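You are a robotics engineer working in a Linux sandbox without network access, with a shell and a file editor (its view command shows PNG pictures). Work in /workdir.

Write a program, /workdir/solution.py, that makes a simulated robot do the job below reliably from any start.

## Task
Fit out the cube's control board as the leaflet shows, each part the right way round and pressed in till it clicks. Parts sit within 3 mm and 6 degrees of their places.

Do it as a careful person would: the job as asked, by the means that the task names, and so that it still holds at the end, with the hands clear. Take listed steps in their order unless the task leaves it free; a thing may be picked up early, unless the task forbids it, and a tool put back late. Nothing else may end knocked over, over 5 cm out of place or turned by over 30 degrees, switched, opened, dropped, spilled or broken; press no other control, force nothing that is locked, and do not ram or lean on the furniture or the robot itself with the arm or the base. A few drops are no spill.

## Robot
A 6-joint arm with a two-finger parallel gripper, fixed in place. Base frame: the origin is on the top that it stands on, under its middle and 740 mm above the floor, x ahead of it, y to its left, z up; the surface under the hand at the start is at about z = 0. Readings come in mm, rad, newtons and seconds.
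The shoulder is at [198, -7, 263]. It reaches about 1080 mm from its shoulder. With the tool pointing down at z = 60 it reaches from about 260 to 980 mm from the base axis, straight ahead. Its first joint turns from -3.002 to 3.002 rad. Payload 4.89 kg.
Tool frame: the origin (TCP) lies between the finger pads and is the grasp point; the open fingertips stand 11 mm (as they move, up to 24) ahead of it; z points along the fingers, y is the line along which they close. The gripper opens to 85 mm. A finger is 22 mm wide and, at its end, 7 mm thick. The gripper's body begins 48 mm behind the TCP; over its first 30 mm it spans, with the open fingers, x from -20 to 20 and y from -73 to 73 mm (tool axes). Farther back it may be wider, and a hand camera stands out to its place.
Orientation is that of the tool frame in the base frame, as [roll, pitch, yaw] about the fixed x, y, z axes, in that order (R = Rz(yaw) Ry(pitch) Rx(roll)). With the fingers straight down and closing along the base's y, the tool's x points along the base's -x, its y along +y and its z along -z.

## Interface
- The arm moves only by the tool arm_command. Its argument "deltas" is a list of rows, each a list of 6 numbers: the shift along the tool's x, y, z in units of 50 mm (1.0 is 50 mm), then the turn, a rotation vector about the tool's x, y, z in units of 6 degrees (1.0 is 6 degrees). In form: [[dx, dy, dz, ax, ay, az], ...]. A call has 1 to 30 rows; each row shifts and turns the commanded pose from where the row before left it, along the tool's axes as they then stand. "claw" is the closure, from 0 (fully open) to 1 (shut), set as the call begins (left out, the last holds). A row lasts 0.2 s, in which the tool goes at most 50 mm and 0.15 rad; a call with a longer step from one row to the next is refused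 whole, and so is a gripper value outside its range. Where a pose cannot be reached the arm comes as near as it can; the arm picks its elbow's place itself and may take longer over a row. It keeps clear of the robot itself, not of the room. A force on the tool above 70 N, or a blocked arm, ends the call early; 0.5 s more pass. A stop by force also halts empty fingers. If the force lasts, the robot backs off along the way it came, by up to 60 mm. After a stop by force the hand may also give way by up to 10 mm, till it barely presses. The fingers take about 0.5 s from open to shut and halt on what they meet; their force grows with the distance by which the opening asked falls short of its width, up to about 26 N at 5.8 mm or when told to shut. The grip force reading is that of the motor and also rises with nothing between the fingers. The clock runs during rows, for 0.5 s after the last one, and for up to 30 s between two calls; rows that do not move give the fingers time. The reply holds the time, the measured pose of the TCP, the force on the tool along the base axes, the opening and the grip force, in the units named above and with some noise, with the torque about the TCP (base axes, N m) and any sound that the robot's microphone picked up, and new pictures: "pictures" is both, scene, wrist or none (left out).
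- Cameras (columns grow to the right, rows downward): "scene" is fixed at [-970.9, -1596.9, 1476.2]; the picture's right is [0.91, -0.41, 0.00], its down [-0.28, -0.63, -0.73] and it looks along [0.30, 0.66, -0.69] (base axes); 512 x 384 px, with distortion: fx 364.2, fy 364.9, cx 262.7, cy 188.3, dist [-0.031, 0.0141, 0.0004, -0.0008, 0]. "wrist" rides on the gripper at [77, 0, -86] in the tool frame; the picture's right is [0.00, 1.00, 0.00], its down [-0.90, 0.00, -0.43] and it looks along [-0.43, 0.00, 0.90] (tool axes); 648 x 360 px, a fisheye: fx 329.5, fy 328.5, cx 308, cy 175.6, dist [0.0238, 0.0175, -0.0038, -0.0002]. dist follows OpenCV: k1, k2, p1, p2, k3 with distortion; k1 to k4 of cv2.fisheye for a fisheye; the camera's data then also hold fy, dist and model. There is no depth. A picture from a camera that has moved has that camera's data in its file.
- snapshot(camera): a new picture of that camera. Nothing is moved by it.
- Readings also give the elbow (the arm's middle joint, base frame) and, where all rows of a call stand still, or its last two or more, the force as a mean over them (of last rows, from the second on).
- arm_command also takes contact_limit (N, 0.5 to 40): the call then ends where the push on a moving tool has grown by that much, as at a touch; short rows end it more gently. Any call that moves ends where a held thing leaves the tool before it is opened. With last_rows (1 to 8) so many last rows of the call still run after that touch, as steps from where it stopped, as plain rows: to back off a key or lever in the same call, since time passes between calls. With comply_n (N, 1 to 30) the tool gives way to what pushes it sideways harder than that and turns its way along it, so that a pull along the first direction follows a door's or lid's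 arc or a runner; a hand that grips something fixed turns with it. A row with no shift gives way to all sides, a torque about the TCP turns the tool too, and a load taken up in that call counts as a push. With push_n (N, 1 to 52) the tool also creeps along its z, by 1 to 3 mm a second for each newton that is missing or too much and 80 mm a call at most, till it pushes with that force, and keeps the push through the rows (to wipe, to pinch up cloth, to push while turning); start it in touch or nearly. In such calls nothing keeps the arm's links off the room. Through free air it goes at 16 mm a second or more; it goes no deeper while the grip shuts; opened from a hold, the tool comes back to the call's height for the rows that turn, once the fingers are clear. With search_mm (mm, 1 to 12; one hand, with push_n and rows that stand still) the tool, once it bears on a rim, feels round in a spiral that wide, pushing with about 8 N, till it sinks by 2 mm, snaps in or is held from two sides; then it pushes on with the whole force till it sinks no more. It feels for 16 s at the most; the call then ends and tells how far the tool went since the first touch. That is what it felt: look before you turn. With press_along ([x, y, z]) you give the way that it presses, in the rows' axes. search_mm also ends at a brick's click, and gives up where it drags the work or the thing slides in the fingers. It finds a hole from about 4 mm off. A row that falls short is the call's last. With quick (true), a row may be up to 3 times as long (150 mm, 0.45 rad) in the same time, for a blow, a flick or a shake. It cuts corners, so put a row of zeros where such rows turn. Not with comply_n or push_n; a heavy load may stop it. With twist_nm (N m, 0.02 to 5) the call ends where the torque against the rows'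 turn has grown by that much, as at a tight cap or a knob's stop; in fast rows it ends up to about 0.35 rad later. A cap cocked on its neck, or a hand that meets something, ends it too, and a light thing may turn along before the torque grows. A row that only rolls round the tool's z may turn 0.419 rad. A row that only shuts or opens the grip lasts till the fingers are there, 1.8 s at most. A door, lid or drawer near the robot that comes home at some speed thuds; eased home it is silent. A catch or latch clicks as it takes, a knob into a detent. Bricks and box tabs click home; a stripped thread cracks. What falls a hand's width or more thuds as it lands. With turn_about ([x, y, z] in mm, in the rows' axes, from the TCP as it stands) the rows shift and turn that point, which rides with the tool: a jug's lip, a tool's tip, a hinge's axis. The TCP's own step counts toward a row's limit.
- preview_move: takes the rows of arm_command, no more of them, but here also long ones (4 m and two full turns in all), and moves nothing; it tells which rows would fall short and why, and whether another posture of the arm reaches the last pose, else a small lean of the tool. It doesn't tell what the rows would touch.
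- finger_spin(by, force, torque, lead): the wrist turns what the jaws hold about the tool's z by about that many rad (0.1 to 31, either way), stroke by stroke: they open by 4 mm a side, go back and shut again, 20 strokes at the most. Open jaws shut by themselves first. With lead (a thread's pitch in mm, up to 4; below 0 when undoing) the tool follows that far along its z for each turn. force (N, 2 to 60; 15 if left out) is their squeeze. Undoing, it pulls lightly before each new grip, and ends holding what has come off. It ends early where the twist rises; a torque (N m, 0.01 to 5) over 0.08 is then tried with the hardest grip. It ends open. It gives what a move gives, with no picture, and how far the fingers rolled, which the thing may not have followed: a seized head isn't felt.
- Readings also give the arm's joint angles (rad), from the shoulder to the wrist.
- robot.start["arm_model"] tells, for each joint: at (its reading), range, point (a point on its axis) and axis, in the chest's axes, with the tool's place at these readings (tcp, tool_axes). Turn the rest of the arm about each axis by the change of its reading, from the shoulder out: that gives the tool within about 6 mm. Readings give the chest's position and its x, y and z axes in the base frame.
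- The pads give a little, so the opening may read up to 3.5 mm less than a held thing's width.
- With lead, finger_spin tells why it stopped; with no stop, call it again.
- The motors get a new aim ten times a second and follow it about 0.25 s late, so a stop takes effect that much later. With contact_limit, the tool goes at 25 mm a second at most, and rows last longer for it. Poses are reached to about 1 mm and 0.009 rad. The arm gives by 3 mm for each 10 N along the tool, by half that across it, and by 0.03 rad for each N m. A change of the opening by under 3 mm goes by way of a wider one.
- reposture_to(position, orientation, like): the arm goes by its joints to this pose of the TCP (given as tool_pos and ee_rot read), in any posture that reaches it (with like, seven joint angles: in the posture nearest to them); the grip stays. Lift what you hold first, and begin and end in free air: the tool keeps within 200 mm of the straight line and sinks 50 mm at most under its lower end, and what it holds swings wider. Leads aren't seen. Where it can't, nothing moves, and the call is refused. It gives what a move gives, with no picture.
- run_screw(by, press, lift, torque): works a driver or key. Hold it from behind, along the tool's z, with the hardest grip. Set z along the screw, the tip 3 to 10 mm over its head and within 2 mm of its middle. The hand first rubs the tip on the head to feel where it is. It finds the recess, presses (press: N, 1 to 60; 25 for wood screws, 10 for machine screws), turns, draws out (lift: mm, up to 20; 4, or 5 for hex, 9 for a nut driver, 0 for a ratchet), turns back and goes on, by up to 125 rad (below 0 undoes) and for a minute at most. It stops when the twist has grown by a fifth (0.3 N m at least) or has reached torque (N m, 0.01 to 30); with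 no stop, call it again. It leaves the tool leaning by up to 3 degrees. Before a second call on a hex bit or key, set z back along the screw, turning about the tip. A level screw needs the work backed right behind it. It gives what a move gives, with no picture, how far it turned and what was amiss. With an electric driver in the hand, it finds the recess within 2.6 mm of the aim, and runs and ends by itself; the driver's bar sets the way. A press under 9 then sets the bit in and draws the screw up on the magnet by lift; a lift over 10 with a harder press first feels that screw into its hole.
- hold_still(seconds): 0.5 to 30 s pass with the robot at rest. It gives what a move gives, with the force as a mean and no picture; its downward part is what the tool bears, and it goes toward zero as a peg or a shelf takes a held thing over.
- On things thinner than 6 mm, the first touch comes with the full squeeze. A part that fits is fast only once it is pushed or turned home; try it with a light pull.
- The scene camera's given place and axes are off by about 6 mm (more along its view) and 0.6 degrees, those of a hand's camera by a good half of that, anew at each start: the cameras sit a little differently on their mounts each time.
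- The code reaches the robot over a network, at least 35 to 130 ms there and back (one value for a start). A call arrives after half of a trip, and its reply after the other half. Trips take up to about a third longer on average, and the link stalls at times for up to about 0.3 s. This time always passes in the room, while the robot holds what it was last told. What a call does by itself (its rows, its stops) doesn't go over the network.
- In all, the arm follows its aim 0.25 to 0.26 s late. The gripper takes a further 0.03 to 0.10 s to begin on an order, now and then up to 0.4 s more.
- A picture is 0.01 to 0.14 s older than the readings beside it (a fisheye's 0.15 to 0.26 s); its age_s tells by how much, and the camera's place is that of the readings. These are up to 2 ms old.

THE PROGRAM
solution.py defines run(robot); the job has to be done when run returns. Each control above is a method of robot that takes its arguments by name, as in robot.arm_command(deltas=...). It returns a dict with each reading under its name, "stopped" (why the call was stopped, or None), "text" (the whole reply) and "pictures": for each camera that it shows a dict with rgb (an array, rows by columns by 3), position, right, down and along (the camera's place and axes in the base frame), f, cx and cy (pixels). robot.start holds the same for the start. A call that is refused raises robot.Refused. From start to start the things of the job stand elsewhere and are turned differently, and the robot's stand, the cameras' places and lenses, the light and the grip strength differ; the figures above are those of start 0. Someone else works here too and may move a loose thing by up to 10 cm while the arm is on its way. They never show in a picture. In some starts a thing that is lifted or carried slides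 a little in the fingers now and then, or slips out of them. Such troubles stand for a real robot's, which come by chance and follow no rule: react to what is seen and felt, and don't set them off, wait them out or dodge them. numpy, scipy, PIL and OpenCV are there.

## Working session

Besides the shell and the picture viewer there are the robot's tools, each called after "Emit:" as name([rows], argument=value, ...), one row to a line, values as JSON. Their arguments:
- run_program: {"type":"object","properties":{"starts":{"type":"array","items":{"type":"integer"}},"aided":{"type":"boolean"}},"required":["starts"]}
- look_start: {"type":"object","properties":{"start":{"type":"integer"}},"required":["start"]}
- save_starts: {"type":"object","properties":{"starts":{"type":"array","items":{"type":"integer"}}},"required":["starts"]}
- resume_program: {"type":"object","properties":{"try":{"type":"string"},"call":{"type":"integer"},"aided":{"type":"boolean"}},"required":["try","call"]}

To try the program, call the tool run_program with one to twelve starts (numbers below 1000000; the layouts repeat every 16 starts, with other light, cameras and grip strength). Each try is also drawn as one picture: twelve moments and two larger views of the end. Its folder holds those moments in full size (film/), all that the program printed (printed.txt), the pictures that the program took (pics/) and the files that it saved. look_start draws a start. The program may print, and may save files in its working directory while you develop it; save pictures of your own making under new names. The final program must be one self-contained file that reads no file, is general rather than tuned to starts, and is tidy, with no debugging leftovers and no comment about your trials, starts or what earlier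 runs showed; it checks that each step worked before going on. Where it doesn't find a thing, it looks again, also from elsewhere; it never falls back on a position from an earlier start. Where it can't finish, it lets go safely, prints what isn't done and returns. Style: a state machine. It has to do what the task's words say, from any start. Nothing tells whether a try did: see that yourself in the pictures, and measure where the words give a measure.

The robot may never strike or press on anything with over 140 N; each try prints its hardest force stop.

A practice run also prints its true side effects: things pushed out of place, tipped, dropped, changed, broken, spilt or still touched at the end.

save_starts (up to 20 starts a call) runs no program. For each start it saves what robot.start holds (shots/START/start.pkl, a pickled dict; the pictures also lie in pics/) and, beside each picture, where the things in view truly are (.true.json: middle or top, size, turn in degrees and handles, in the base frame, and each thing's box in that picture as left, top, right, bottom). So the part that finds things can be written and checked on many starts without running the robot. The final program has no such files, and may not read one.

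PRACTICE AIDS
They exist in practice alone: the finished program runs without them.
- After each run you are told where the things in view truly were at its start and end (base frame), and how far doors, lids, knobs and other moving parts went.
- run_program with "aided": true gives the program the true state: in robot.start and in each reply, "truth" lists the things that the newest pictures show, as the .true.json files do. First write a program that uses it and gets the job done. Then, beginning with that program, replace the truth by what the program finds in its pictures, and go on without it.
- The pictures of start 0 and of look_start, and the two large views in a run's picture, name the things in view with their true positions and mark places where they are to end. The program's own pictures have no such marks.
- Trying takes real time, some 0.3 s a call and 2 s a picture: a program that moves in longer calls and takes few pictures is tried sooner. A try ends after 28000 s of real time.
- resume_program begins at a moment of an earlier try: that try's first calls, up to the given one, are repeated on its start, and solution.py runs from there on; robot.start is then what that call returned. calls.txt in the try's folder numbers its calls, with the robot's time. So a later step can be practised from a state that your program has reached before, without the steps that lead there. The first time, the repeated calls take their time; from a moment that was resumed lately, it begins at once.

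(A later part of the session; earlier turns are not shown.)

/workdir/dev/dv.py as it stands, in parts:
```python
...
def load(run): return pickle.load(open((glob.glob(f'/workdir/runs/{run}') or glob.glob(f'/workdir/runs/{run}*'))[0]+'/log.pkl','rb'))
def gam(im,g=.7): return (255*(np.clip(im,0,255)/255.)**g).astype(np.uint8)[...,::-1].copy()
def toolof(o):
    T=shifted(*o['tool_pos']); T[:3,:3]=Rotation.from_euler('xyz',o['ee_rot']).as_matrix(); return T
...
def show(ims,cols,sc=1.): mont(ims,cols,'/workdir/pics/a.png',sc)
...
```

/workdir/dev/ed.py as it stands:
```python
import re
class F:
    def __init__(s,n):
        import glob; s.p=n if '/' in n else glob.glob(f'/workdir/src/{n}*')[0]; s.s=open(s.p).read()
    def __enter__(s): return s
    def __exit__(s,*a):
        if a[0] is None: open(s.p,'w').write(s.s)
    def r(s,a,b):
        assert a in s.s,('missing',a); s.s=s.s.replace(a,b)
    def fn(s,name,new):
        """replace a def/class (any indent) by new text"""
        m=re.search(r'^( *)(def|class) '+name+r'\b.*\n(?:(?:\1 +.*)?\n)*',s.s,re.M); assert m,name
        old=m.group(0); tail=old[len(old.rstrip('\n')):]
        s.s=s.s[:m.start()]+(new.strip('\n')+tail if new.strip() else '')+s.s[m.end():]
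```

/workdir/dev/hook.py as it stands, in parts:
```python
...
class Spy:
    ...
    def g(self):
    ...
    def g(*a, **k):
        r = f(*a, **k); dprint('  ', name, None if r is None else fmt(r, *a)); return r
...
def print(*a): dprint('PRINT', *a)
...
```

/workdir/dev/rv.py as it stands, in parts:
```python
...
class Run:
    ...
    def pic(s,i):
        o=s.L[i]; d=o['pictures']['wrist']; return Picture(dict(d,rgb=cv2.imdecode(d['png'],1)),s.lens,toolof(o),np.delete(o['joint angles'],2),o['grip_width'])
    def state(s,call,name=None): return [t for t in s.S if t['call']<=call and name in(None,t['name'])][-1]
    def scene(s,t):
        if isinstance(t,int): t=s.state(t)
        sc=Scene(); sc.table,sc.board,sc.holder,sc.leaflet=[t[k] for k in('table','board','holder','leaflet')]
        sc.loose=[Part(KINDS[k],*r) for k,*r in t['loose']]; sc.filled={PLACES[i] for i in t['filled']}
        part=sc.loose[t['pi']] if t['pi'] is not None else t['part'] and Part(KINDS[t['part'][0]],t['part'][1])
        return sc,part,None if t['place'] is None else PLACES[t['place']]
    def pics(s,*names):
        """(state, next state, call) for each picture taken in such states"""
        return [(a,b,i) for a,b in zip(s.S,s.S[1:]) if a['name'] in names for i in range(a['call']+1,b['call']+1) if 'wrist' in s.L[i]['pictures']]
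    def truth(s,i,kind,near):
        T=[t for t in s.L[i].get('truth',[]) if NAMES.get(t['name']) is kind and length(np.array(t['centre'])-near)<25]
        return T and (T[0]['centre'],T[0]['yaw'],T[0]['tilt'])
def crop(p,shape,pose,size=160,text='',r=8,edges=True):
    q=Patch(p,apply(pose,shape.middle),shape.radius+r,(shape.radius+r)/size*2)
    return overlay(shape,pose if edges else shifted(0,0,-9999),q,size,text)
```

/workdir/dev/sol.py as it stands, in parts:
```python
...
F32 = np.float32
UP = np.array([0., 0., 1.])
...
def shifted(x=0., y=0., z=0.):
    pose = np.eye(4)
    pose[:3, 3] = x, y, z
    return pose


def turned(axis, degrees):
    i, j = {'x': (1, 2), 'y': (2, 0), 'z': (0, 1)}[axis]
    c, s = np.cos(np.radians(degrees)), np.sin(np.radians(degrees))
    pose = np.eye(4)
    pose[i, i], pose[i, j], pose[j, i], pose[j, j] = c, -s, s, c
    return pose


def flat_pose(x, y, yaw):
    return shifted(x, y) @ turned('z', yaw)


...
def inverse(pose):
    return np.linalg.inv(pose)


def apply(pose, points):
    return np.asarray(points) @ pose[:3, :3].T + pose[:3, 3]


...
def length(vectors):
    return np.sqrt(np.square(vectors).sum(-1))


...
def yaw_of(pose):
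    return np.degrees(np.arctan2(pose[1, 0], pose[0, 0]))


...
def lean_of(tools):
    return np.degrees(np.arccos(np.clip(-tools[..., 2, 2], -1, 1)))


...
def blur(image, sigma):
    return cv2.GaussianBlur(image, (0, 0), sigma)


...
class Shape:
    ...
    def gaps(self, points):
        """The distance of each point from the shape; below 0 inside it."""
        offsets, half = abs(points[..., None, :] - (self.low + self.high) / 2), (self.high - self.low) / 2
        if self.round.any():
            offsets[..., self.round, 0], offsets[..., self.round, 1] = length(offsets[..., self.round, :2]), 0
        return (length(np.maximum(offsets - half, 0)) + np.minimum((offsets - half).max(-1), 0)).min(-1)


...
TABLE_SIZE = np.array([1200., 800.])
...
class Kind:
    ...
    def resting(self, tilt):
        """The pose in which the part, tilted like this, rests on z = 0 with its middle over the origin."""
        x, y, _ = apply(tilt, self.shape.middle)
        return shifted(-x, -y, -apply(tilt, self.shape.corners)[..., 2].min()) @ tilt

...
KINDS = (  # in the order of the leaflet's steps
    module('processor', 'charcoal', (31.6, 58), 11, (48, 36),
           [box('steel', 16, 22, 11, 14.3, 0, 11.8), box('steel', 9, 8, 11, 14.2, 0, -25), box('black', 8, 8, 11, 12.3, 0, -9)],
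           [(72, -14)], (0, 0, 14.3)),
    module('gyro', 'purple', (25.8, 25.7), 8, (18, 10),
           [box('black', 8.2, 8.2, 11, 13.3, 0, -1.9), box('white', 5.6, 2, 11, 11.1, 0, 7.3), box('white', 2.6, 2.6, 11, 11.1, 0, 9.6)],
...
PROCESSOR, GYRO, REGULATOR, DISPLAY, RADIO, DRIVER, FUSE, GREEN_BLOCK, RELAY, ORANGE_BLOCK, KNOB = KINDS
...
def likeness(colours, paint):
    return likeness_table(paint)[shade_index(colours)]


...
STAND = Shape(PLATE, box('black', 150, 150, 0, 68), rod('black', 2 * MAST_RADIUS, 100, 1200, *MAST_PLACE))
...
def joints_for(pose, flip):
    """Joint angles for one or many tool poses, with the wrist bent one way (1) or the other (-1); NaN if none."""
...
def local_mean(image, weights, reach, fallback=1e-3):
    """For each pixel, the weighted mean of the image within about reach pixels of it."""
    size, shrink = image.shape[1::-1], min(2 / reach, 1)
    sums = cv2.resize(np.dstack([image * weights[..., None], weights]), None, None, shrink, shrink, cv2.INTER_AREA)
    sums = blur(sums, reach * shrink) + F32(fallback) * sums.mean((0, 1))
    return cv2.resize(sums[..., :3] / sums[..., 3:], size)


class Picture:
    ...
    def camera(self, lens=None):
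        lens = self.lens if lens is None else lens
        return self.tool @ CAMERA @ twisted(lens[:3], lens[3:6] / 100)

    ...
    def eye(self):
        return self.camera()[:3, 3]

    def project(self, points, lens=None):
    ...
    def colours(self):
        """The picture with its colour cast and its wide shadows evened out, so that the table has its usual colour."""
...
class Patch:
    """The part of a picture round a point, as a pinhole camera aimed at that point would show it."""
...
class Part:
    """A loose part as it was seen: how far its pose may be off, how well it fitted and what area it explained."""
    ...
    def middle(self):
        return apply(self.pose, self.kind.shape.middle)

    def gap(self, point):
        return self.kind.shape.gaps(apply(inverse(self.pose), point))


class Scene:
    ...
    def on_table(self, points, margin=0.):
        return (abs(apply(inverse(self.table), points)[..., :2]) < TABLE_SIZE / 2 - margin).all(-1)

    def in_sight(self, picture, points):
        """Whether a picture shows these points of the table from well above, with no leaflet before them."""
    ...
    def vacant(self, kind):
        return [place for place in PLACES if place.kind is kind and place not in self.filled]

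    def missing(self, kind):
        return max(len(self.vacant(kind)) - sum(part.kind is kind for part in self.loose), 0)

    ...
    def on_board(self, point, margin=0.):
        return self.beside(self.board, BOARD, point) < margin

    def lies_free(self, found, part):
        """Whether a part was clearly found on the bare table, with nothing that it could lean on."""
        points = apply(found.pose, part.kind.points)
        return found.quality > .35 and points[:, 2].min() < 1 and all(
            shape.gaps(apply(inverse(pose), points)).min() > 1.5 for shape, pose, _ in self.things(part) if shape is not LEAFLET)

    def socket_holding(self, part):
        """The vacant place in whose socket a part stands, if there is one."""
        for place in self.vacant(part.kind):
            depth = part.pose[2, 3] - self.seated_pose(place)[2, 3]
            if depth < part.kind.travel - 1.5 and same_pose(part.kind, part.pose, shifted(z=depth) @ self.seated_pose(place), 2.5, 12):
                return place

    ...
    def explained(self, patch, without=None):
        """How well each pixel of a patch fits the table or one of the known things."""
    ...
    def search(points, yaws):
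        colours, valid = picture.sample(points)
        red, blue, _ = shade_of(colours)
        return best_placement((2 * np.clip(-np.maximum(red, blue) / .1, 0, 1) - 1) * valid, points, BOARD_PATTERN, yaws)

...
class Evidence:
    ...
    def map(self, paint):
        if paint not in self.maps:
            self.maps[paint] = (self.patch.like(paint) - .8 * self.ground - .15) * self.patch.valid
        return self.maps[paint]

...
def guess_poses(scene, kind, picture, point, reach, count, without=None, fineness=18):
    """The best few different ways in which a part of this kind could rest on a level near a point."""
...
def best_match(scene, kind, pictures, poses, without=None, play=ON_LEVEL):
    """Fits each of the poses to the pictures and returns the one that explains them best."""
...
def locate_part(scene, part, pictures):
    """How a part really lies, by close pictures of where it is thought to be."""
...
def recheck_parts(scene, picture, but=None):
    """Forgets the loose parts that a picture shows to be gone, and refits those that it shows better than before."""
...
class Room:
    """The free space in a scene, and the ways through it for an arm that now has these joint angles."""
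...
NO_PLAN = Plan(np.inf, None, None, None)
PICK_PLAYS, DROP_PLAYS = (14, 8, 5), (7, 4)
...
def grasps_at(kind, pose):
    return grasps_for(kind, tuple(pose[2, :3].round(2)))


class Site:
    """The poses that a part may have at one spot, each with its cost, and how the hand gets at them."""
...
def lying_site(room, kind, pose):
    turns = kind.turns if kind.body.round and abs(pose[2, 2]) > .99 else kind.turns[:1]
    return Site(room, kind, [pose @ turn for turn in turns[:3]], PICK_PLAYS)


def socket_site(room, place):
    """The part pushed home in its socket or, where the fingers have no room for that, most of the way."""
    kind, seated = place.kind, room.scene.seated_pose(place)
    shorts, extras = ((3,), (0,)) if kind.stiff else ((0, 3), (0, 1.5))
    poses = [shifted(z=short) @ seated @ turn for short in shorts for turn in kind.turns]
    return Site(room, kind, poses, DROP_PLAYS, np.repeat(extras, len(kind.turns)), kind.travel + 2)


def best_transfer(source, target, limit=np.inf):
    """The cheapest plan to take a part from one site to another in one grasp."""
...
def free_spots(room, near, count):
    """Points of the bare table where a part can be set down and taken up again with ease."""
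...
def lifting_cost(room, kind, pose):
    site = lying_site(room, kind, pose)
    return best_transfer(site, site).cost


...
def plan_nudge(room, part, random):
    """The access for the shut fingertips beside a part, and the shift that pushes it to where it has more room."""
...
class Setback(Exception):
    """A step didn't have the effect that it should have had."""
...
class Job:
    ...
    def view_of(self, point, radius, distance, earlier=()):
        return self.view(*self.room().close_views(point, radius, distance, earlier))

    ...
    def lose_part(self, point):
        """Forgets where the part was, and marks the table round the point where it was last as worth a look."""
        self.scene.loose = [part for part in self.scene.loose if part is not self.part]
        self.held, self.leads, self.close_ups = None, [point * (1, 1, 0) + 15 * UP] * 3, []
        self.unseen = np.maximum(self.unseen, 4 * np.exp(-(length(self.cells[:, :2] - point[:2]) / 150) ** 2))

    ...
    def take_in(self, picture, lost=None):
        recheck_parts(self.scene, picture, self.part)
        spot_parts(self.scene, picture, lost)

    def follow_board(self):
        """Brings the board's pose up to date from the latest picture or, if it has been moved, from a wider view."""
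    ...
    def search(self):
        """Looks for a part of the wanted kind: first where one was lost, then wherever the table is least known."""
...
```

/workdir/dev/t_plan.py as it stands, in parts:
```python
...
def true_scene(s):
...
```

```bash
cd /workdir/dev; cat t_flip.py; python - <<'E'
from t_plan import *
for k in KINDS: print(k.name,[(round(180-lean_of(r)),r[2,:2].round(1).tolist()) for r in k.rests])
sc=true_scene(11); q=joints_for(toolof(load(f'00[78]_start11')[0]),1); room=Room(sc,q); spot=free_spots(room,sc.board[:3,3],1)[0]
for k in (PROCESSOR,GYRO,RADIO,DISPLAY):
    r=min(k.rests,key=lambda r:r[2,2]); G=grasps_at(k,r)
    print(k.name,[(round(lean_of(r@g[0].tool)),g[0].width,round(g[0].cost,1)) for g in G if lean_of(r@g[0].tool)>44][:28:2])
E
```

```text
from t_plan import *
s=int(sys.argv[1]); sc=true_scene(s); q=joints_for(toolof(load(f'00[78]_start{s}')[0]),1)
for place in PLACES:
    k=place.kind
    if place.x!=k.places[0][0]: continue
    part=[p for p in sc.loose if p.kind is k][0]; xy=part.middle[:2]; P0=part.pose; out=[]
    for rest in k.rests:
        part.pose=flat_pose(*xy,40)@rest; txt=''; t0=time.time()
        for n in range(4):
            txt+=f'{180-lean_of(part.pose):.0f}>'
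            plan,final=plan_transfer(Room(sc,q,part),part,place)
            if plan is NO_PLAN: txt+='NO'; break
            if final: txt+='ok'; break
            part.pose=plan.drop.tool@inverse(plan.grasp.tool)
        out.append(txt+f' {time.time()-t0:.0f}s')
    part.pose=P0; print(k.name,' | '.join(out),flush=True)
processor [(180, [0.0, 0.0]), (0, [0.0, 0.0]), (75, [1.0, 0.0]), (75, [-1.0, 0.0])]
gyro [(180, [0.0, 0.0]), (0, [0.0, 0.0]), (48, [-0.2, 0.7]), (48, [-0.2, -0.7]), (67, [0.0, 0.9]), (67, [-0.0, -0.9]), (75, [-1.0, 0.0]), (75, [1.0, 0.0])]
regulator [(132, [0.7, 0.0]), (132, [-0.7, 0.0]), (0, [0.0, 0.0]), (180, [0.0, 0.0]), (75, [1.0, 0.0]), (75, [-1.0, 0.0]), (110, [-0.0, -0.9]), (110, [0.0, 0.9])]
display [(180, [0.0, 0.0]), (0, [0.0, 0.0]), (72, [0.0, 0.9]), (72, [-0.0, -0.9])]
radio [(180, [0.0, 0.0]), (0, [0.0, 0.0]), (75, [1.0, 0.0]), (75, [-1.0, 0.0])]
driver [(0, [0.0, 0.0]), (118, [0.9, 0.0]), (118, [-0.9, 0.0]), (180, [0.0, 0.0]), (75, [1.0, 0.0]), (75, [-1.0, 0.0]), (155, [-0.0, -0.4]), (138, [0.5, -0.5]), (138, [-0.5, -0.5]), (111, [0.0, -0.9]), (67, [0.0, 0.9]), (67, [-0.0, -0.9]), (104, [0.0, 1.0])]
fuse [(86, [0.0, 1.0]), (180, [0.0, 0.0]), (89, [-1.0, 0.0])]
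green block [(90, [0.0, -1.0]), (90, [0.0, 1.0]), (90, [1.0, 0.0]), (90, [-1.0, 0.0]), (180, [0.0, 0.0]), (0, [0.0, 0.0])]
relay [(90, [0.0, 1.0]), (90, [-0.0, -1.0]), (90, [-1.0, 0.0]), (90, [1.0, 0.0]), (180, [0.0, 0.0]), (0, [0.0, 0.0])]
orange block [(90, [1.0, 0.0]), (90, [-1.0, 0.0]), (90, [0.0, -1.0]), (90, [0.0, 1.0]), (180, [0.0, 0.0]), (0, [0.0, 0.0])]
knob [(180, [0.0, 0.0]), (0, [0.0, 0.0]), (90, [0.0, 1.0])]
processor [(60, np.float64(31.6), np.float64(2.1)), (50, np.float64(31.6), np.float64(2.6)), (45, np.float64(31.6), np.float64(2.3)), (55, np.float64(31.6), np.float64(2.2)), (60, np.float64(31.6), np.float64(2.1)), (50, np.float64(31.6), np.float64(2.6)), (45, np.float64(31.6), np.float64(2.3)), (55, np.float64(31.6), np.float64(2.2)), (60, np.float64(58.0), np.float64(2.1)), (50, np.float64(58.0), np.float64(2.5)), (45, np.float64(58.0), np.float64(2.3)), (55, np.float64(58.0), np.float64(2.1)), (60, np.float64(58.0), np.float64(2.1)), (50, np.float64(58.0), np.float64(2.5))]
gyro [(60, np.float64(25.8), np.float64(3.1)), (50, np.float64(25.8), np.float64(3.7)), (45, np.float64(25.8), np.float64(3.4)), (55, np.float64(25.8), np.float64(3.2)), (60, np.float64(25.8), np.float64(3.1)), (50, np.float64(25.8), np.float64(3.7)), (45, np.float64(25.8), np.float64(3.4)), (55, np.float64(25.8), np.float64(3.2)), (60, np.float64(25.7), np.float64(3.1)), (50, np.float64(25.7), np.float64(3.7)), (45, np.float64(25.7), np.float64(3.4)), (55, np.float64(25.7), np.float64(3.2)), (60, np.float64(25.7), np.float64(3.1)), (50, np.float64(25.7), np.float64(3.7))]
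radio [(60, np.float64(25.8), np.float64(2.0)), (50, np.float64(25.8), np.float64(2.3)), (45, np.float64(25.8), np.float64(2.3)), (55, np.float64(25.8), np.float64(2.1)), (60, np.float64(25.8), np.float64(2.0)), (50, np.float64(25.8), np.float64(2.3)), (45, np.float64(25.8), np.float64(2.3)), (55, np.float64(25.8), np.float64(2.1)), (60, np.float64(39.8), np.float64(2.0)), (50, np.float64(39.8), np.float64(2.3)), (45, np.float64(39.8), np.float64(2.3)), (55, np.float64(39.8), np.float64(2.1)), (60, np.float64(39.8), np.float64(2.0)), (50, np.float64(39.8), np.float64(2.3))]
display [(60, np.float64(37.8), np.float64(1.7)), (50, np.float64(37.8), np.float64(2.0)), (45, np.float64(37.8), np.float64(2.0)), (55, np.float64(37.8), np.float64(1.8)), (60, np.float64(37.8), np.float64(1.7)), (50, np.float64(37.8), np.float64(2.0)), (45, np.float64(37.8), np.float64(2.0)), (55, np.float64(37.8), np.float64(1.8)), (60, np.float64(37.9), np.float64(1.7)), (50, np.float64(37.9), np.float64(2.0)), (45, np.float64(37.9), np.float64(2.0)), (55, np.float64(37.9), np.float64(1.8)), (60, np.float64(37.9), np.float64(1.7)), (50, np.float64(37.9), np.float64(2.0))]
```

```bash
cd /workdir/dev; python - <<'E'
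from ed import F
with F('70') as f:
    f.fn('plan_transfer','''
def laid_out(spots, rests):
    return [flat_pose(*spot[:2], yaw) @ rest for spot in spots for rest in rests for yaw in range(0, 360, 30)]


def plan_transfer(room, part, place):
    """A plan for the part, and whether it ends in the socket or only where a better grasp can be had."""
    def is_same(rest):
        return any((rest @ turn)[2, :3] @ part.pose[2, :3] > .98 for turn in kind.turns)

    def is_better(rest):
        return rest[2, 2] > part.pose[2, 2] + .3

    kind = part.kind
    source, socket = lying_site(room, kind, part.pose), socket_site(room, place)
    direct = best_transfer(source, socket)
    if direct.cost < 4.5 or lifting_cost(room, kind, part.pose) == np.inf:
        return direct, True
    rests = [rest for rest in kind.rests if not (kind.top_heavy and abs(rest[2, 2]) > .9)]
    rests += [kind.resting(turned('x', 10) @ rest) for rest in rests if .2 < rest[2, 2] < .35]  # from there it settles
    spots, best, least = free_spots(room, (part.middle + socket.poses[0, :3, 3]) / 2, 3), None, direct.cost - 2
    righted = Site(room, kind, laid_out(spots[:1], [rest for rest in rests if is_better(rest)]), PICK_PLAYS)
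    for rest in sorted(rests, key=lambda rest: -rest[2, 2] - .25 * is_same(rest)):
        for pose in laid_out(spots, [rest]):
            stage = lying_site(room, kind, pose)
            onward = min(best_transfer(stage, socket, least - 1).cost, 60 - 10 * rest[2, 2] if is_better(rest) else np.inf)
            if min(onward, least) > 80 and len(righted.poses):
                onward = 80 + best_transfer(stage, righted, least - 81).cost
            plan = best_transfer(source, stage, least - onward) if onward < least else NO_PLAN
            if plan.cost + onward < least:
                best, least = plan, plan.cost + onward
        if least < (16 if is_better(rest) else np.inf):
            break
    return (best, False) if best else (direct, True)
''')
    f.r("poses = [flat_pose(*spot[:2], yaw) @ rest for spot in free_spots(room, held[:3, 3], 3) for yaw in range(0, 360, 30) for rest in rests]","poses = laid_out(free_spots(room, held[:3, 3], 3), rests)")
E
cat > plan.sh <<'E'
cd /workdir/dev; export OMP_NUM_THREADS=1; (python t_plan.py $1 > a.txt 2>&1 &  sleep 2; python t_plan.py $2 > b.txt 2>&1; wait); cat a.txt b.txt | python -c "
import sys,re
for l in sys.stdin:
    p=l.strip().split(' | '); print(p[0][:7],[x for x in p if 'NO' in x or 'none' in x or re.search(r'\d\ds|\d\d\.\d',x)] if len(p)>1 else l)"
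E
sh plan.sh "0 1 2 4 5 6 7 8 9" "10 11 12 13 14 15"; python t_flip.py 11 > a.txt & sleep 2; python t_flip.py 14 > b.txt; wait; cat a.txt; grep NO b.txt
```

```text
0 20 pr ['gre v219 NOPLAN 0s']
1 30 pr ['gyr v219 NOPLAN 1s']
2 38 pr ['ora S14.9(35/35) 21s 3.5(50/40)']
4 21 pr []
5 23 pr []
6 49 pr ['gre a90 S9.2(35/55) 12s 0.9(10/10)', 'gre S5.8(50/40) 14s 0.8']
7 34 pr ['gre 16.8(25/65)p 10s']
8 54 pr ['fus v219 14.5(25/61)p', 'ora NOROUTE-a 11.5B(45/45) 29s']
9 31 pr []
10 57 p ['gre S3.4(45/45) 13s 0.7', 'gre S5.6(45/45) 12s 0.6', 'ora S1.1(5/5) v219 S3.4(45/45) 11s 0.7']
11 16 p []
12 27 p []
13 26 p []
14 50 p ['kno 12.8(30/60)p']
15 76 p ['gre S1.1(10/10) 16s v219 S3.4(45/45) 14s 0.7(5/5)', 'gre v219 S3.9(35/55) 13s 0.8']
Still running in the background as job /tmp/bash_jobs.1000/aaf37a0f43ad (pid 5824).
```

```bash
cd /workdir/dev; cat > t_b.py <<'E'
from rv import *
ims=[]
for rn,c,pt in (('016_start4',81,(539,238,28)),('016_start10',82,(353,-507,27)),('016_start2',285,(460,-273,24)),('016_start2',286,(460,-273,24)),('016_start2',287,(460,-273,24))):
    R=Run(rn)
    c=next(i for i in range(c,999) if 'wrist' in R.L[i]['pictures'])
    p=R.pic(c); q=Patch(p,np.array(pt,float),110,1); G=np.array([-.5,1,-.5],F32)
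    usual=local_mean(p.colours,likeness(p.colours,'green')*(p.colours@G>15),30)
    px=p.project(q.eye+q.rays).astype(F32); u=cv2.remap(usual,px,None,1)
    r=(q.image@G)/np.maximum(u@G,10); r2=q.image[...,1]/u[...,1]
    print(q.image[108:113,108:113].mean((0,1)),u[110,110])
    ims+=[gam(q.image),gam(np.dstack([np.clip((r-1)*2,0,1)*255]*3),1)]
show(ims[::2]+ims[1::2],5)
E
python t_b.py; cat a.txt; grep NO b.txt
```

```text
[33.02 62.22 38.91] [40.34 78.55 50.96]
[51.05 74.52 53.85] [58.86 90.85 66.16]
[ 59.6  139.32  70.77] [55.52 92.95 63.4 ]
[ 65.74 141.5   75.25] [42.39 80.9  50.52]
[ 65.63 134.52  73.79] [56.29 88.8  62.71]
processor 180>85>ok 8s | 0>ok 0s | 75>ok 0s | 75>ok 0s
gyro 180>85>ok 22s | 0>ok 0s | 48>ok 0s | 48>ok 0s | 67>ok 0s | 67>ok 0s | 75>ok 0s | 75>ok 0s
regulator 132>75>ok 4s | 132>75>ok 5s | 0>ok 0s | 180>75>ok 4s | 75>ok 0s | 75>ok 0s | 110>110>ok 11s | 110>110>ok 11s
display 180>72>ok 5s | 0>ok 0s | 72>ok 0s | 72>ok 0s
radio 180>85>ok 9s | 0>ok 0s | 75>ok 0s | 75>ok 0s
driver 0>ok 0s | 118>75>ok 9s | 118>75>ok 11s | 180>75>ok 11s | 75>ok 0s | 75>ok 0s | 155>67>ok 8s | 138>67>ok 8s | 138>67>ok 8s | 111>67>ok 7s | 67>ok 0s | 67>ok 0s | 104>0>ok 5s
fuse 86>86>ok 2s | 180>89>ok 6s | 89>89>ok 3s
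green block 90>90>ok 4s | 90>90>ok 3s | 90>90>ok 4s | 90>90>ok 4s | 180>90>ok 10s | 0>ok 0s
relay 90>90>ok 4s | 90>90>ok 4s | 90>90>ok 4s | 90>90>ok 4s | 180>90>ok 7s | 0>ok 0s
orange block 90>ok 0s | 90>ok 0s | 90>ok 0s | 90>ok 0s | 180>90>ok 8s | 0>ok 0s
knob 180>90>ok 9s | 0>ok 1s | 90>ok 5s/workdir/dev/t_b.py:9: RuntimeWarning: divide by zero encountered in divide
  r=(q.image@G)/np.maximum(u@G,10); r2=q.image[...,1]/u[...,1]
```

View /workdir/pics/a.png

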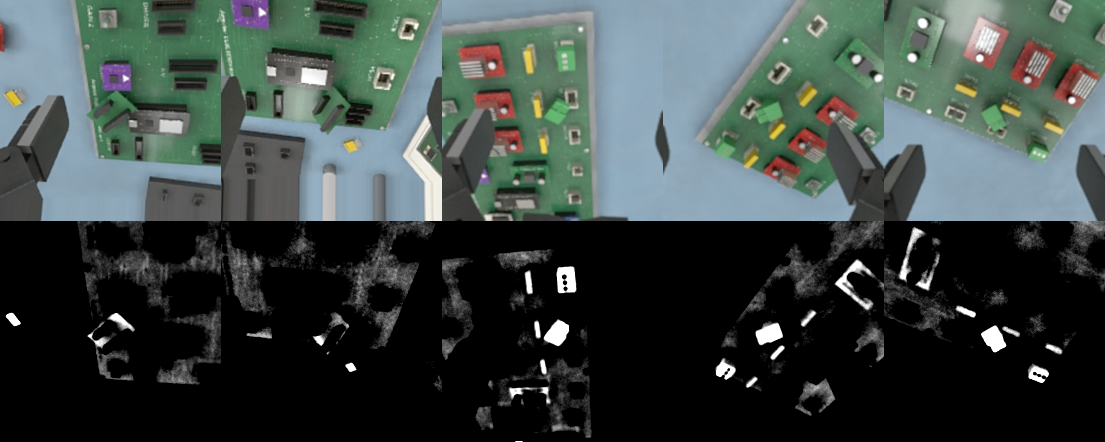

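```bash
cd /workdir/dev; python - <<'E'
from ed import F
with F('25') as f:
    f.r("TABLE_COLOUR = np.array([110., 138., 158.])\n","TABLE_COLOUR, GREENNESS = np.array([110., 138., 158.]), np.array([-.5, 1, -.5], F32)\n")
with F('40') as f:
    f.r("""        return pixels / np.clip(light, .4, 1.4) ** .8
""","""        return pixels / np.clip(light, .4, 1.4) ** .8

    @functools.cached_property
    def usual_green(self):
        \"\"\"For each pixel, how green the board is round it.\"\"\"
        green = likeness(self.colours, 'green') * (self.colours @ GREENNESS > 15) + F32(1e-6)
        return np.maximum(local_mean(self.colours, green, 40) @ GREENNESS, 15)
""")
    f.r("self.eye, self.step = camera[:3, 3], step","self.picture, self.eye, self.step = picture, camera[:3, 3], step")
    f.r("""    def on_level(""","""    def like_board(self):
        \"\"\"How like the bare board each pixel is; green parts are greener.\"\"\"
        pixels = self.picture.project(self.eye + self.rays).astype(F32)
        usual = cv2.remap(self.picture.usual_green, pixels, None, cv2.INTER_LINEAR, borderMode=cv2.BORDER_REPLICATE)
        return self.like('green') * np.clip((1.55 - self.image @ GREENNESS / usual) / .3, 0, 1)

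    def on_level(""")
with F('50') as f:
    f.r("""cv2.dilate(painted[solids], spread) * patch.like(paint))""","""cv2.dilate(painted[solids], spread) * like)""")
    f.r("""                painted = np.array([solid.paint == paint for solid in shape.solids] + [False], F32)
""","""                painted = np.array([solid.paint == paint for solid in shape.solids] + [False], F32)
                like = patch.like_board() if paint == 'green' else patch.like(paint)
""")
    f.r("middle, greenness = apply(pose, shape.middle), np.array([-.5, 1, -.5], F32)","middle = apply(pose, shape.middle)")
    f.r("@ greenness","@ GREENNESS")
    f.fn('spot_parts','''
def spot_parts(scene, picture, lost=None):
    """Adds the parts that a picture shows where nothing was known to be. Anything strange may be the lost kind of part."""
    def matches(kind, looks, count):
        width = kind.shape.radius / 2.2 / patch.step
        density = blur(looks * strange, width)
        peaks = np.argwhere((density == cv2.dilate(density, np.ones((int(3 * width) | 1,) * 2))) & (density > .17))
        points = [patch.on_level(*peak, 10) for peak in sorted(peaks, key=lambda peak: -density[tuple(peak)])]
        points = [point for point in points if scene.in_sight(picture, point) and (kind is lost or not scene.on_board(point))]
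        return [best_match(scene, kind, [picture], guess_poses(scene, kind, picture, point, 14, 2, fineness=10)) for point in points[:count]]

    def admit(part, least):
        rivals = [other for other in scene.loose if min(part.gap(other.middle), other.gap(part.middle)) < 2 + part.doubt]
        if part.quality > least and all(other.area < part.area for other in rivals):
            scene.loose = [other for other in scene.loose if other not in rivals] + [part]

    height = picture.eye[2]
    patch = Patch(picture, picture.eye * (1, 1, 0) + 10 * UP, 1.5 * height, height / 220)
    strange = ((scene.explained(patch) < .4) * patch.valid).astype(np.uint8)
    _, blobs = cv2.connectedComponents(cv2.morphologyEx(strange, cv2.MORPH_OPEN, np.ones((3, 3))))
    sizes = np.bincount(blobs.ravel()) * patch.step ** 2
    strange = ((sizes > 90) & (sizes < 9000))[blobs] & (blobs > 0)
    found = []
    for kind in KINDS:
        found += matches(kind, np.maximum(patch.like(kind.body.paint), patch.like('charcoal') * (kind is DISPLAY)), 2 * len(scene.vacant(kind)))
    for part in sorted(found, key=lambda part: -part.area):
        admit(part, .3)
    if lost and scene.missing(lost) and height < 400:
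        for part in matches(lost, np.max([patch.like(solid.paint) for solid in lost.shape.solids], 0), 3):
            if scene.missing(lost) and all(length(part.middle - point) > 15 for point in scene.false_leads):
                admit(part, .04)
''')
    f.r("self.loose, self.filled = [], set()","self.loose, self.false_leads, self.filled = [], [], set()")
E
cat > t_lost.py <<'E'
from rv import *
# t_lost.py run:from-to ... : what spot_parts makes of the search pictures
for a in sys.argv[1:]:
    rn,c=a.split(':'); c0,c1=map(int,c.split('-')); R=Run(rn); out=[]
    for s,b,i in R.pics('search'):
        if not c0<=i<=c1: continue
        sc,part,place=R.scene(s); known=list(sc.loose); p=R.pic(i); recheck_parts(sc,p); spot_parts(sc,p,place.kind)
        out.append(f'{i}(h{p.eye[2]:.0f})'+''.join(f' {x.kind.name[:3]}{x.middle.round().astype(int).tolist()}q{x.quality:.2f}' for x in sc.loose if x not in known and x.kind is place.kind))
    print(rn,*out,sep=' | ')
E
python t_lost.py 016_start4:80-100 016_start4:263-265 016_start4:279-290 016_start10:81-95 016_start2:283-286 016_start2:308-325; cat b.txt | grep -c NO
```

```text
016_start4 | 82(h226) reg[540, 238, 28]q0.19 | 83(h227) reg[540, 238, 28]q0.20 | 85(h226) reg[539, 238, 28]q0.21 | 86(h442) | 88(h360) | 89(h324) | 91(h401) | 92(h387) | 94(h315) | 97(h316) | 100(h402)
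016_start4 | 264(h225) dri[392, 343, 31]q0.30 | 265(h226) dri[391, 343, 31]q0.21
016_start4 | 280(h312) dri[103, -13, 14]q0.28 | 282(h400) | 285(h409) | 287(h360) | 289(h349) dri[-54, 81, 14]q0.26
016_start10 | 83(h218) reg[352, -507, 27]q0.19 | 84(h217) reg[350, -509, 35]q0.14 | 86(h218) reg[353, -507, 27]q0.35 | 87(h358) reg[353, -507, 27]q0.27 | 89(h410) | 92(h342) | 94(h338)
016_start2 | 285(h230) gre[456, -270, 24]q0.69 | 286(h229) gre[455, -273, 24]q0.59
016_start2 | 310(h362) gre[461, -268, 24]q0.52 | 312(h415) gre[458, -275, 24]q0.51 | 313(h434) | 315(h351) | 317(h452) | 319(h313) | 320(h231) | 321(h233) gre[460, -274, 24]q0.61 | 322(h232) gre[458, -271, 25]q0.42 | 323(h206) gre[460, -259, 25]q0.22 | 325(h453) gre[459, -274, 24]q0.55
0
```

```bash
cd /workdir/dev; python - <<'E'
from ed import F
with F('50') as f:
    f.r("""        return (abs(apply(inverse(self.table), points)[..., :2]) < TABLE_SIZE / 2 - margin).all(-1)
""","""        inside = (abs(apply(inverse(self.table), points)[..., :2]) < TABLE_SIZE / 2 - margin).all(-1)
        return inside & (STAND.gaps(points * (1, 1, 0) + 84 * UP) > -10)
""")
with F('90') as f:
    f.r("self.cells = cells[scene.on_table(cells, 20) & (STAND.gaps(cells + 76 * UP) > -10)]","self.cells = cells[scene.on_table(cells, 20)]")
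    f.fn('look','''
    def look(self):
        """Sees from close by how the part lies; from three sides, unless it lies free on the table and all went well so far."""
        scene, part = self.scene, self.part
        self.close_ups.append(self.view_of(part.middle, part.kind.shape.radius, 175, self.close_ups))
        if scene.on_board(part.middle, 20):
            self.follow_board()
        wanted = 3 if not self.locate() else 2 if self.setbacks[part] else 1
        if len(self.close_ups) < wanted:
            return self.look
        place = scene.socket_holding(part)
        if place and not part.jammed:
            self.place = place
            scene.loose.remove(part)
            return self.press
        return self.make_plan
''')
    f.fn('locate','''
    def locate(self):
        """Fits the part to its close-ups and tells whether it lies free; one that isn't there is forgotten."""
        scene, part, self.close_ups = self.scene, self.part, self.close_ups[-4:]
        found, picture = locate_part(scene, part, self.close_ups), self.close_ups[-1]
        if found.quality > min(.05 * len(self.close_ups), .15) - .02:
            part.pose, part.doubt, part.quality, part.area = found.pose, found.doubt, found.quality, found.area
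        elif part.quality < .3:
            scene.loose.remove(part)
            scene.false_leads.append(part.middle)
        else:
            self.lose_part(part.middle)
        self.take_in(picture)
        if part not in scene.loose:
            raise Setback(f'the {part.kind.name} is not where it was seen')
        return scene.lies_free(found, part)
''')
    f.r("""            self.setbacks[self.place] += 3
""","""            self.scene.false_leads.clear()
            self.setbacks[self.place] += 3
""")
E
cat > t_odd2.py <<'E'
from rv import *
# t_odd2.py run:c1,c2,c3:x,y,z  -> locate by these pictures, then plan
ims=[]
for a in sys.argv[1:]:
    rn,cs,pt=a.split(':'); cs=eval(cs); pt=np.array(eval(pt),float); R=Run(rn); t=R.state(cs[0]-1); sc,_,place=R.scene(t); k=place.kind
    part=Part(k,shifted(*pt-k.shape.middle)); P=[R.pic(c) for c in cs]
    for n in range(len(P)):
        f=locate_part(sc,part,P[:n+1]); part.pose=f.pose; print(f'q{f.quality:.2f}',end=' ')
    print(rn,f.middle,round(yaw_of(f.pose)),round(180-lean_of(f.pose)),R.truth(cs[-1],k,pt))
    ims+=[crop(p,k.shape,f.pose,150) for p in P[-2:]]
    t0=time.time(); room=Room(sc,t['joints'],part); plan,fin=plan_transfer(room,part,place); print('   lift',lifting_cost(room,k,part.pose),'plan',plan.cost,fin,round(time.time()-t0))
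    if plan is NO_PLAN: print('   nudge',plan_nudge(room,part,np.random.default_rng(0))[1],round(time.time()-t0))
show(ims,8)
E
python t_odd2.py 016_start4:82,83,85:540,238,28 016_start10:83,84,86:352,-507,27 016_start4:264,265:392,343,31 016_start2:285,286:456,-270,24
```

```text
q0.19 q0.19 q0.19 016_start4 [539.57 238.21  27.7 ] -137 180 ([540.0, 239.0, 28.0], -137.0, 177)
   lift 3.700672911368992 plan 5.170752812716432 False 14
q0.19 q0.19 q0.24 016_start10 [ 352.71 -507.22   26.87] 162 132 ([353.0, -507.0, 27.0], 162.0, 133)
   lift 0.9846245674954267 plan 2.7117157417486286 False 16
q0.31 q0.24 016_start4 [391.57 342.77  30.8 ] -1 75 ([392.0, 343.0, 31.0], -1.0, 74)
   lift 1.8997633166245864 plan 4.146432208532146 True 1
q0.68 q0.64 016_start2 [ 454.11 -271.28   26.4 ] 99 100 ([454.0, -271.0, 26.0], 100.0, 102)
   lift inf plan inf True 3
   nudge [16.91  6.16  0.  ] 26
```

```bash
cd /workdir && wc -l src/*.py && cat build.sh && cat src/10_geometry.py src/20_things.py
```

```text
   131 src/10_geometry.py
   118 src/20_things.py
    44 src/25_colours.py
   131 src/30_body.py
   209 src/40_camera.py
   520 src/50_finding.py
   191 src/60_room.py
   225 src/70_grasps.py
    61 src/80_arm.py
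   456 src/90_job.py
  2086 total
#!/bin/sh
# build.sh [dev-file]: dev/sol.py is the plain program; solution.py gets the dev hooks appended if given
cd /workdir; cat src/*.py > dev/sol.py; cat src/*.py $1 > solution.py; python -m py_compile solution.py
"""Fits out the cube's control board in the order of the leaflet.

A state machine (class Job, at the end) surveys the table with the wrist camera, calibrates that
camera on the board, and then takes each part through look, pick, carry, insert, press and check.
Lengths are in mm. A pose is a 4 x 4 matrix in the base frame unless its name says otherwise.
"""
import functools
import heapq
import itertools
from collections import Counter, namedtuple
from dataclasses import dataclass

import cv2
import numpy as np
from scipy.optimize import least_squares
from scipy.spatial import ConvexHull
from scipy.spatial.distance import cdist
from scipy.spatial.transform import Rotation

F32 = np.float32
UP = np.array([0., 0., 1.])


# ------------------------------------------------------------------------------------ geometry

def shifted(x=0., y=0., z=0.):
    pose = np.eye(4)
    pose[:3, 3] = x, y, z
    return pose


def turned(axis, degrees):
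    i, j = {'x': (1, 2), 'y': (2, 0), 'z': (0, 1)}[axis]
    c, s = np.cos(np.radians(degrees)), np.sin(np.radians(degrees))
    pose = np.eye(4)
    pose[i, i], pose[i, j], pose[j, i], pose[j, j] = c, -s, s, c
    return pose


def flat_pose(x, y, yaw):
    return shifted(x, y) @ turned('z', yaw)


def twisted(shift, rotation_vector):
    pose = shifted(*shift)
    pose[:3, :3] = cv2.Rodrigues(np.asarray(rotation_vector, float))[0]
    return pose


def inverse(pose):
    return np.linalg.inv(pose)


def apply(pose, points):
    return np.asarray(points) @ pose[:3, :3].T + pose[:3, 3]


def apply_each(poses, points):
    return points @ poses[:, :3, :3].swapaxes(1, 2) + poses[:, None, :3, 3]


def length(vectors):
    return np.sqrt(np.square(vectors).sum(-1))


def unit(vector):
    return vector / length(vector)


def yaw_of(pose):
    return np.degrees(np.arctan2(pose[1, 0], pose[0, 0]))


def angle_between(a, b):
    """The turn from one pose to another, in degrees."""
    return np.degrees(np.arccos(np.clip((np.sum(a[:3, :3] * b[:3, :3]) - 1) / 2, -1, 1)))


def lean_of(tools):
    return np.degrees(np.arccos(np.clip(-tools[..., 2, 2], -1, 1)))


def grid(xs, ys, z=0.):
    x, y = np.meshgrid(xs, ys)
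    return np.dstack([x, y, np.full(x.shape, z, float)])


def blur(image, sigma):
    return cv2.GaussianBlur(image, (0, 0), sigma)


POINTING_DOWN = turned('y', 180)
CORNERS = np.array(list(itertools.product((0, 1), repeat=3)))
Solid = namedtuple('Solid', 'paint round low high')


def box(paint, width, depth, bottom, top, x=0., y=0.):
    return Solid(paint, False, (x - width / 2, y - depth / 2, bottom), (x + width / 2, y + depth / 2, top))


def rod(paint, diameter, bottom, top, x=0., y=0.):
    return box(paint, diameter, diameter, bottom, top, x, y)._replace(round=True)


def surface_points(solid, spacing):
    axes = [np.linspace(-1, 1, int(np.ceil((b - a) / spacing)) + 1) for a, b in zip(solid.low, solid.high)]
    points = np.stack(np.meshgrid(*axes), -1).reshape(-1, 3)
    points = points[(abs(points) == 1).any(1)]
    if solid.round:
        points[:, :2] /= np.maximum(length(points[:, :2]), 1)[:, None]
    return solid.low + (points + 1) / 2 * np.subtract(solid.high, solid.low)


class Shape:
    """A thing made of boxes and upright rods, in its own frame."""

    def __init__(self, *solids):
        self.solids = solids
        self.low = np.array([s.low for s in solids], float)
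        self.high = np.array([s.high for s in solids], float)
        self.corners = self.low[:, None] + CORNERS * (self.high - self.low)[:, None]
        self.middle = (self.low.min(0) + self.high.max(0)) / 2
        self.radius = length(self.corners - self.middle).max()
        self.round = np.array([s.round for s in solids])

    def gaps(self, points):
        """The distance of each point from the shape; below 0 inside it."""
        offsets, half = abs(points[..., None, :] - (self.low + self.high) / 2), (self.high - self.low) / 2
        if self.round.any():
            offsets[..., self.round, 0], offsets[..., self.round, 1] = length(offsets[..., self.round, :2]), 0
        return (length(np.maximum(offsets - half, 0)) + np.minimum((offsets - half).max(-1), 0)).min(-1)


# -------------------------------------------------------------------------------- the job's things
# Every part's frame has its origin under its plug and, once the part is seated, the board's axes:
# x to the right and y upward in the leaflet's view from above.

TABLE_SIZE = np.array([1200., 800.])
BOARD_TOP, HOLDER_TOP = 16.6, 10.


def shell(paint, width, depth, x=0., y=0., keyed=False, height=8.):
    """The socket for a plug of this width and depth; a keyed one has a gap in its wall at +y."""
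    wall, inner = 1.6, width + .8
    far_wall = [(inner / 2 - 2, side * (inner / 4 + 1)) for side in (-1, 1)] if keyed else [(inner, 0)]
    return ([box(paint, wall, depth + 4, 0, height, x + side * (inner + wall) / 2, y) for side in (-1, 1)]
            + [box(paint, size, wall, 0, height, x + at, y + depth / 2 + 1.2) for size, at in far_wall]
            + [box(paint, inner, wall, 0, height, x, y - depth / 2 - 1.2), box('black', inner, depth + .8, 0, .1, x, y)])


class Kind:
    """A sort of part. body is the solid that the fingers hold, crown the point that is pressed."""

    def __init__(self, name, body, others, socket, places, crown, seat=0., symmetry=1, top_heavy=False, stiff=False):
        self.name, self.body, self.places, self.seat = name, body, places, seat
        self.top_heavy, self.stiff = top_heavy, stiff
        self.turns = [turned('z', 360 * i / symmetry) for i in range(symmetry)]
        self.shape, self.socket, self.crown = Shape(body, *others), Shape(*socket), np.array(crown, float)
        self.points = np.vstack([surface_points(solid, 6) for solid in self.shape.solids])
        self.travel = self.socket.high[:, 2].max() - seat

    def resting(self, tilt):
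        """The pose in which the part, tilted like this, rests on z = 0 with its middle over the origin."""
        x, y, _ = apply(tilt, self.shape.middle)
        return shifted(-x, -y, -apply(tilt, self.shape.corners)[..., 2].min()) @ tilt

    def rests(self):
        """The ways in which the part can lie: the faces of its hull that have its middle over them."""
        points = self.shape.corners.reshape(-1, 3)
        weight = (self.shape.middle + self.shape.corners[0].mean(0)) / 2
        rests = []
        for *normal, offset in sorted(ConvexHull(points).equations.tolist(), key=lambda plane: -np.dot(plane, (*weight, 1))):
            tilt = turned('x', np.degrees(np.arccos(-normal[2]))) @ turned('z', np.degrees(np.arctan2(-normal[0], 1e-9 - normal[1])))
            face = cv2.convexHull(apply(tilt, points[points @ normal + offset > -.15])[:, :2].astype(F32))
            known = any((rest @ turn)[2, :3] @ normal < -.985 for rest in rests for turn in self.turns)
            if not known and cv2.pointPolygonTest(face, apply(tilt, weight)[:2].tolist(), True) > 1:
                rests.append(self.resting(tilt))
        return rests


def module(name, paint, size, half_pitch, lengths, fittings, places, crown, crosswise=False):
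    """A small circuit board on a long and a short header."""
    headers = [(5, n, side * half_pitch, 0) for n, side in zip(lengths, (-1, 1))]
    if crosswise:
        headers = [(depth, width, 0, -x) for width, depth, x, _ in headers]
    feet = [box('black', width - .4, depth - .4, 0, 9.5, x, y) for width, depth, x, y in headers]
    sockets = [solid for header in headers for solid in shell('black', *header)]
    return Kind(name, box(paint, *size, 9.5, 11.05), feet + fittings, sockets, places, crown, stiff=True)


def capacitor(diameter, top, y):
    return [rod('black', diameter, 11, top - .1, 0, y), rod('steel', diameter, top - .1, top, 0, y)]


def terminal_block(name, paint, poles, places):
    others = [box(paint, 5 * poles - .3, 6.7, 0, 9.4), box(paint, 3, 1.8, 1, 9.4, 0, 4.25)]
    for x in 5 * (np.arange(poles) - (poles - 1) / 2):
        others += [rod('steel', 3.6, 23.9, 23.91, x, -2), box('black', 3.2, .01, 11.8, 16.8, x, -7.9)]
    return Kind(name, box(paint, 5 * poles + 1.9, 13.8, 9.4, 23.9, 0, -1), others,
                shell('white', 5 * poles, 7, keyed=True), places, (0, 0, 24))


def row(y):
    return [(x, y) for x in (-122, -76, -30)]


KINDS = (  # in the order of the leaflet's steps
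    module('processor', 'charcoal', (31.6, 58), 11, (48, 36),
           [box('steel', 16, 22, 11, 14.3, 0, 11.8), box('steel', 9, 8, 11, 14.2, 0, -25), box('black', 8, 8, 11, 12.3, 0, -9)],
           [(72, -14)], (0, 0, 14.3)),
    module('gyro', 'purple', (25.8, 25.7), 8, (18, 10),
           [box('black', 8.2, 8.2, 11, 13.3, 0, -1.9), box('white', 5.6, 2, 11, 11.1, 0, 7.3), box('white', 2.6, 2.6, 11, 11.1, 0, 9.6)],
           [(22, -54)], (0, 0, 13.5)),
    module('regulator', 'green', (27.8, 45.7), 9, (36, 24),
           [box('charcoal', 12.2, 12.2, 11, 18.2), *capacitor(7.6, 22.2, 15), *capacitor(7.6, 22.2, -15)],
           [(22, 12)], (0, 0, 18.2)),
    module('display', 'white', (37.8, 37.9), 13.5, (28, 16),
           [box('charcoal', 35, 23.6, 11, 15, 0, 4.2), box('orange', 12, 9, 11, 11.3, 0, -12)],
           [(119, -48)], (0, 0, 15), crosswise=True),
    module('radio', 'blue', (25.8, 39.8), 8, (26, 16), [box('steel', 11, 17.9, 11, 14.4, 0, -4)], [(121, 46)], (0, 0, 14.4)),
    module('driver', 'red', (27.8, 35.8), 9, (28, 18),
           [box('fins', 12.9, 18.4, 11, 13.2, 0, -5.2), *capacitor(6.2, 20, 11.4)]
           + [box('fins', 1.15, 18.4, 13.2, 25, 2.93 * i, -5.2) for i in range(-2, 3)], row(-8), (0, 0, 25)),
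    Kind('fuse', box('yellow', 18.4, 3.9, 8.3, 18.5), [box('yellow', 18.8, 5.3, 18.5, 21), box('steel', 14.5, 1.5, 0, 8.3)],
         shell('white', 14.8, 1.5), row(36), (0, 0, 21), symmetry=2, top_heavy=True),
    terminal_block('green block', 'lime', 3, row(68)),
    Kind('relay', box('teal', 19.7, 15.5, 9.4, 26), [box('black', 13.8, 10.2, 0, 9.4), box('black', 3, 1.8, 1, 9.4, 0, 6)],
         shell('white', 14.3, 10.5, keyed=True), [(72, 62)], (0, 0, 26)),
    terminal_block('orange block', 'orange', 2, [(22, 68)]),
    Kind('knob', rod('grey', 18.2, .01, 15.8), [rod('black', 6.5, 0, .01)],
         [box('steel', 13.8, 13.8, 0, 6.8), rod('steel', 8.5, 6.8, 9.4), rod('steel', 5, 9.4, 21)],
         row(-58), (0, 0, 16), seat=10.4, symmetry=12),
)
PROCESSOR, GYRO, REGULATOR, DISPLAY, RADIO, DRIVER, FUSE, GREEN_BLOCK, RELAY, ORANGE_BLOCK, KNOB = KINDS


def moved(solid, x, y, z):
    return solid._replace(low=np.add(solid.low, (x, y, z)), high=np.add(solid.high, (x, y, z)))


BOARD = Shape(box('green', 290, 170, 15, BOARD_TOP), box('grey', 304, 184, 0, 5),
              *[moved(solid, *place, BOARD_TOP) for kind in KINDS for place in kind.places for solid in kind.socket.solids])
POCKETS = ([(FUSE, x, -45) for x in (-42, 0, 42)] + [(GREEN_BLOCK, x, 0) for x in (-42, 0, 42)]
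           + [(ORANGE_BLOCK, -42, 45), (RELAY, 42, 45)])
HOLDER = Shape(box('tray', 128, 136, 0, HOLDER_TOP),
               *[moved(solid, x, y, 9)._replace(paint='tray') for kind, x, y in POCKETS for solid in kind.socket.solids[:-1]])
LEAFLET = Shape(box('white', 420, 160, 0, 325, 0, 80))  # the panel and the space under it, from its front edge
LEAFLET_LEAN = turned('x', -35)
```

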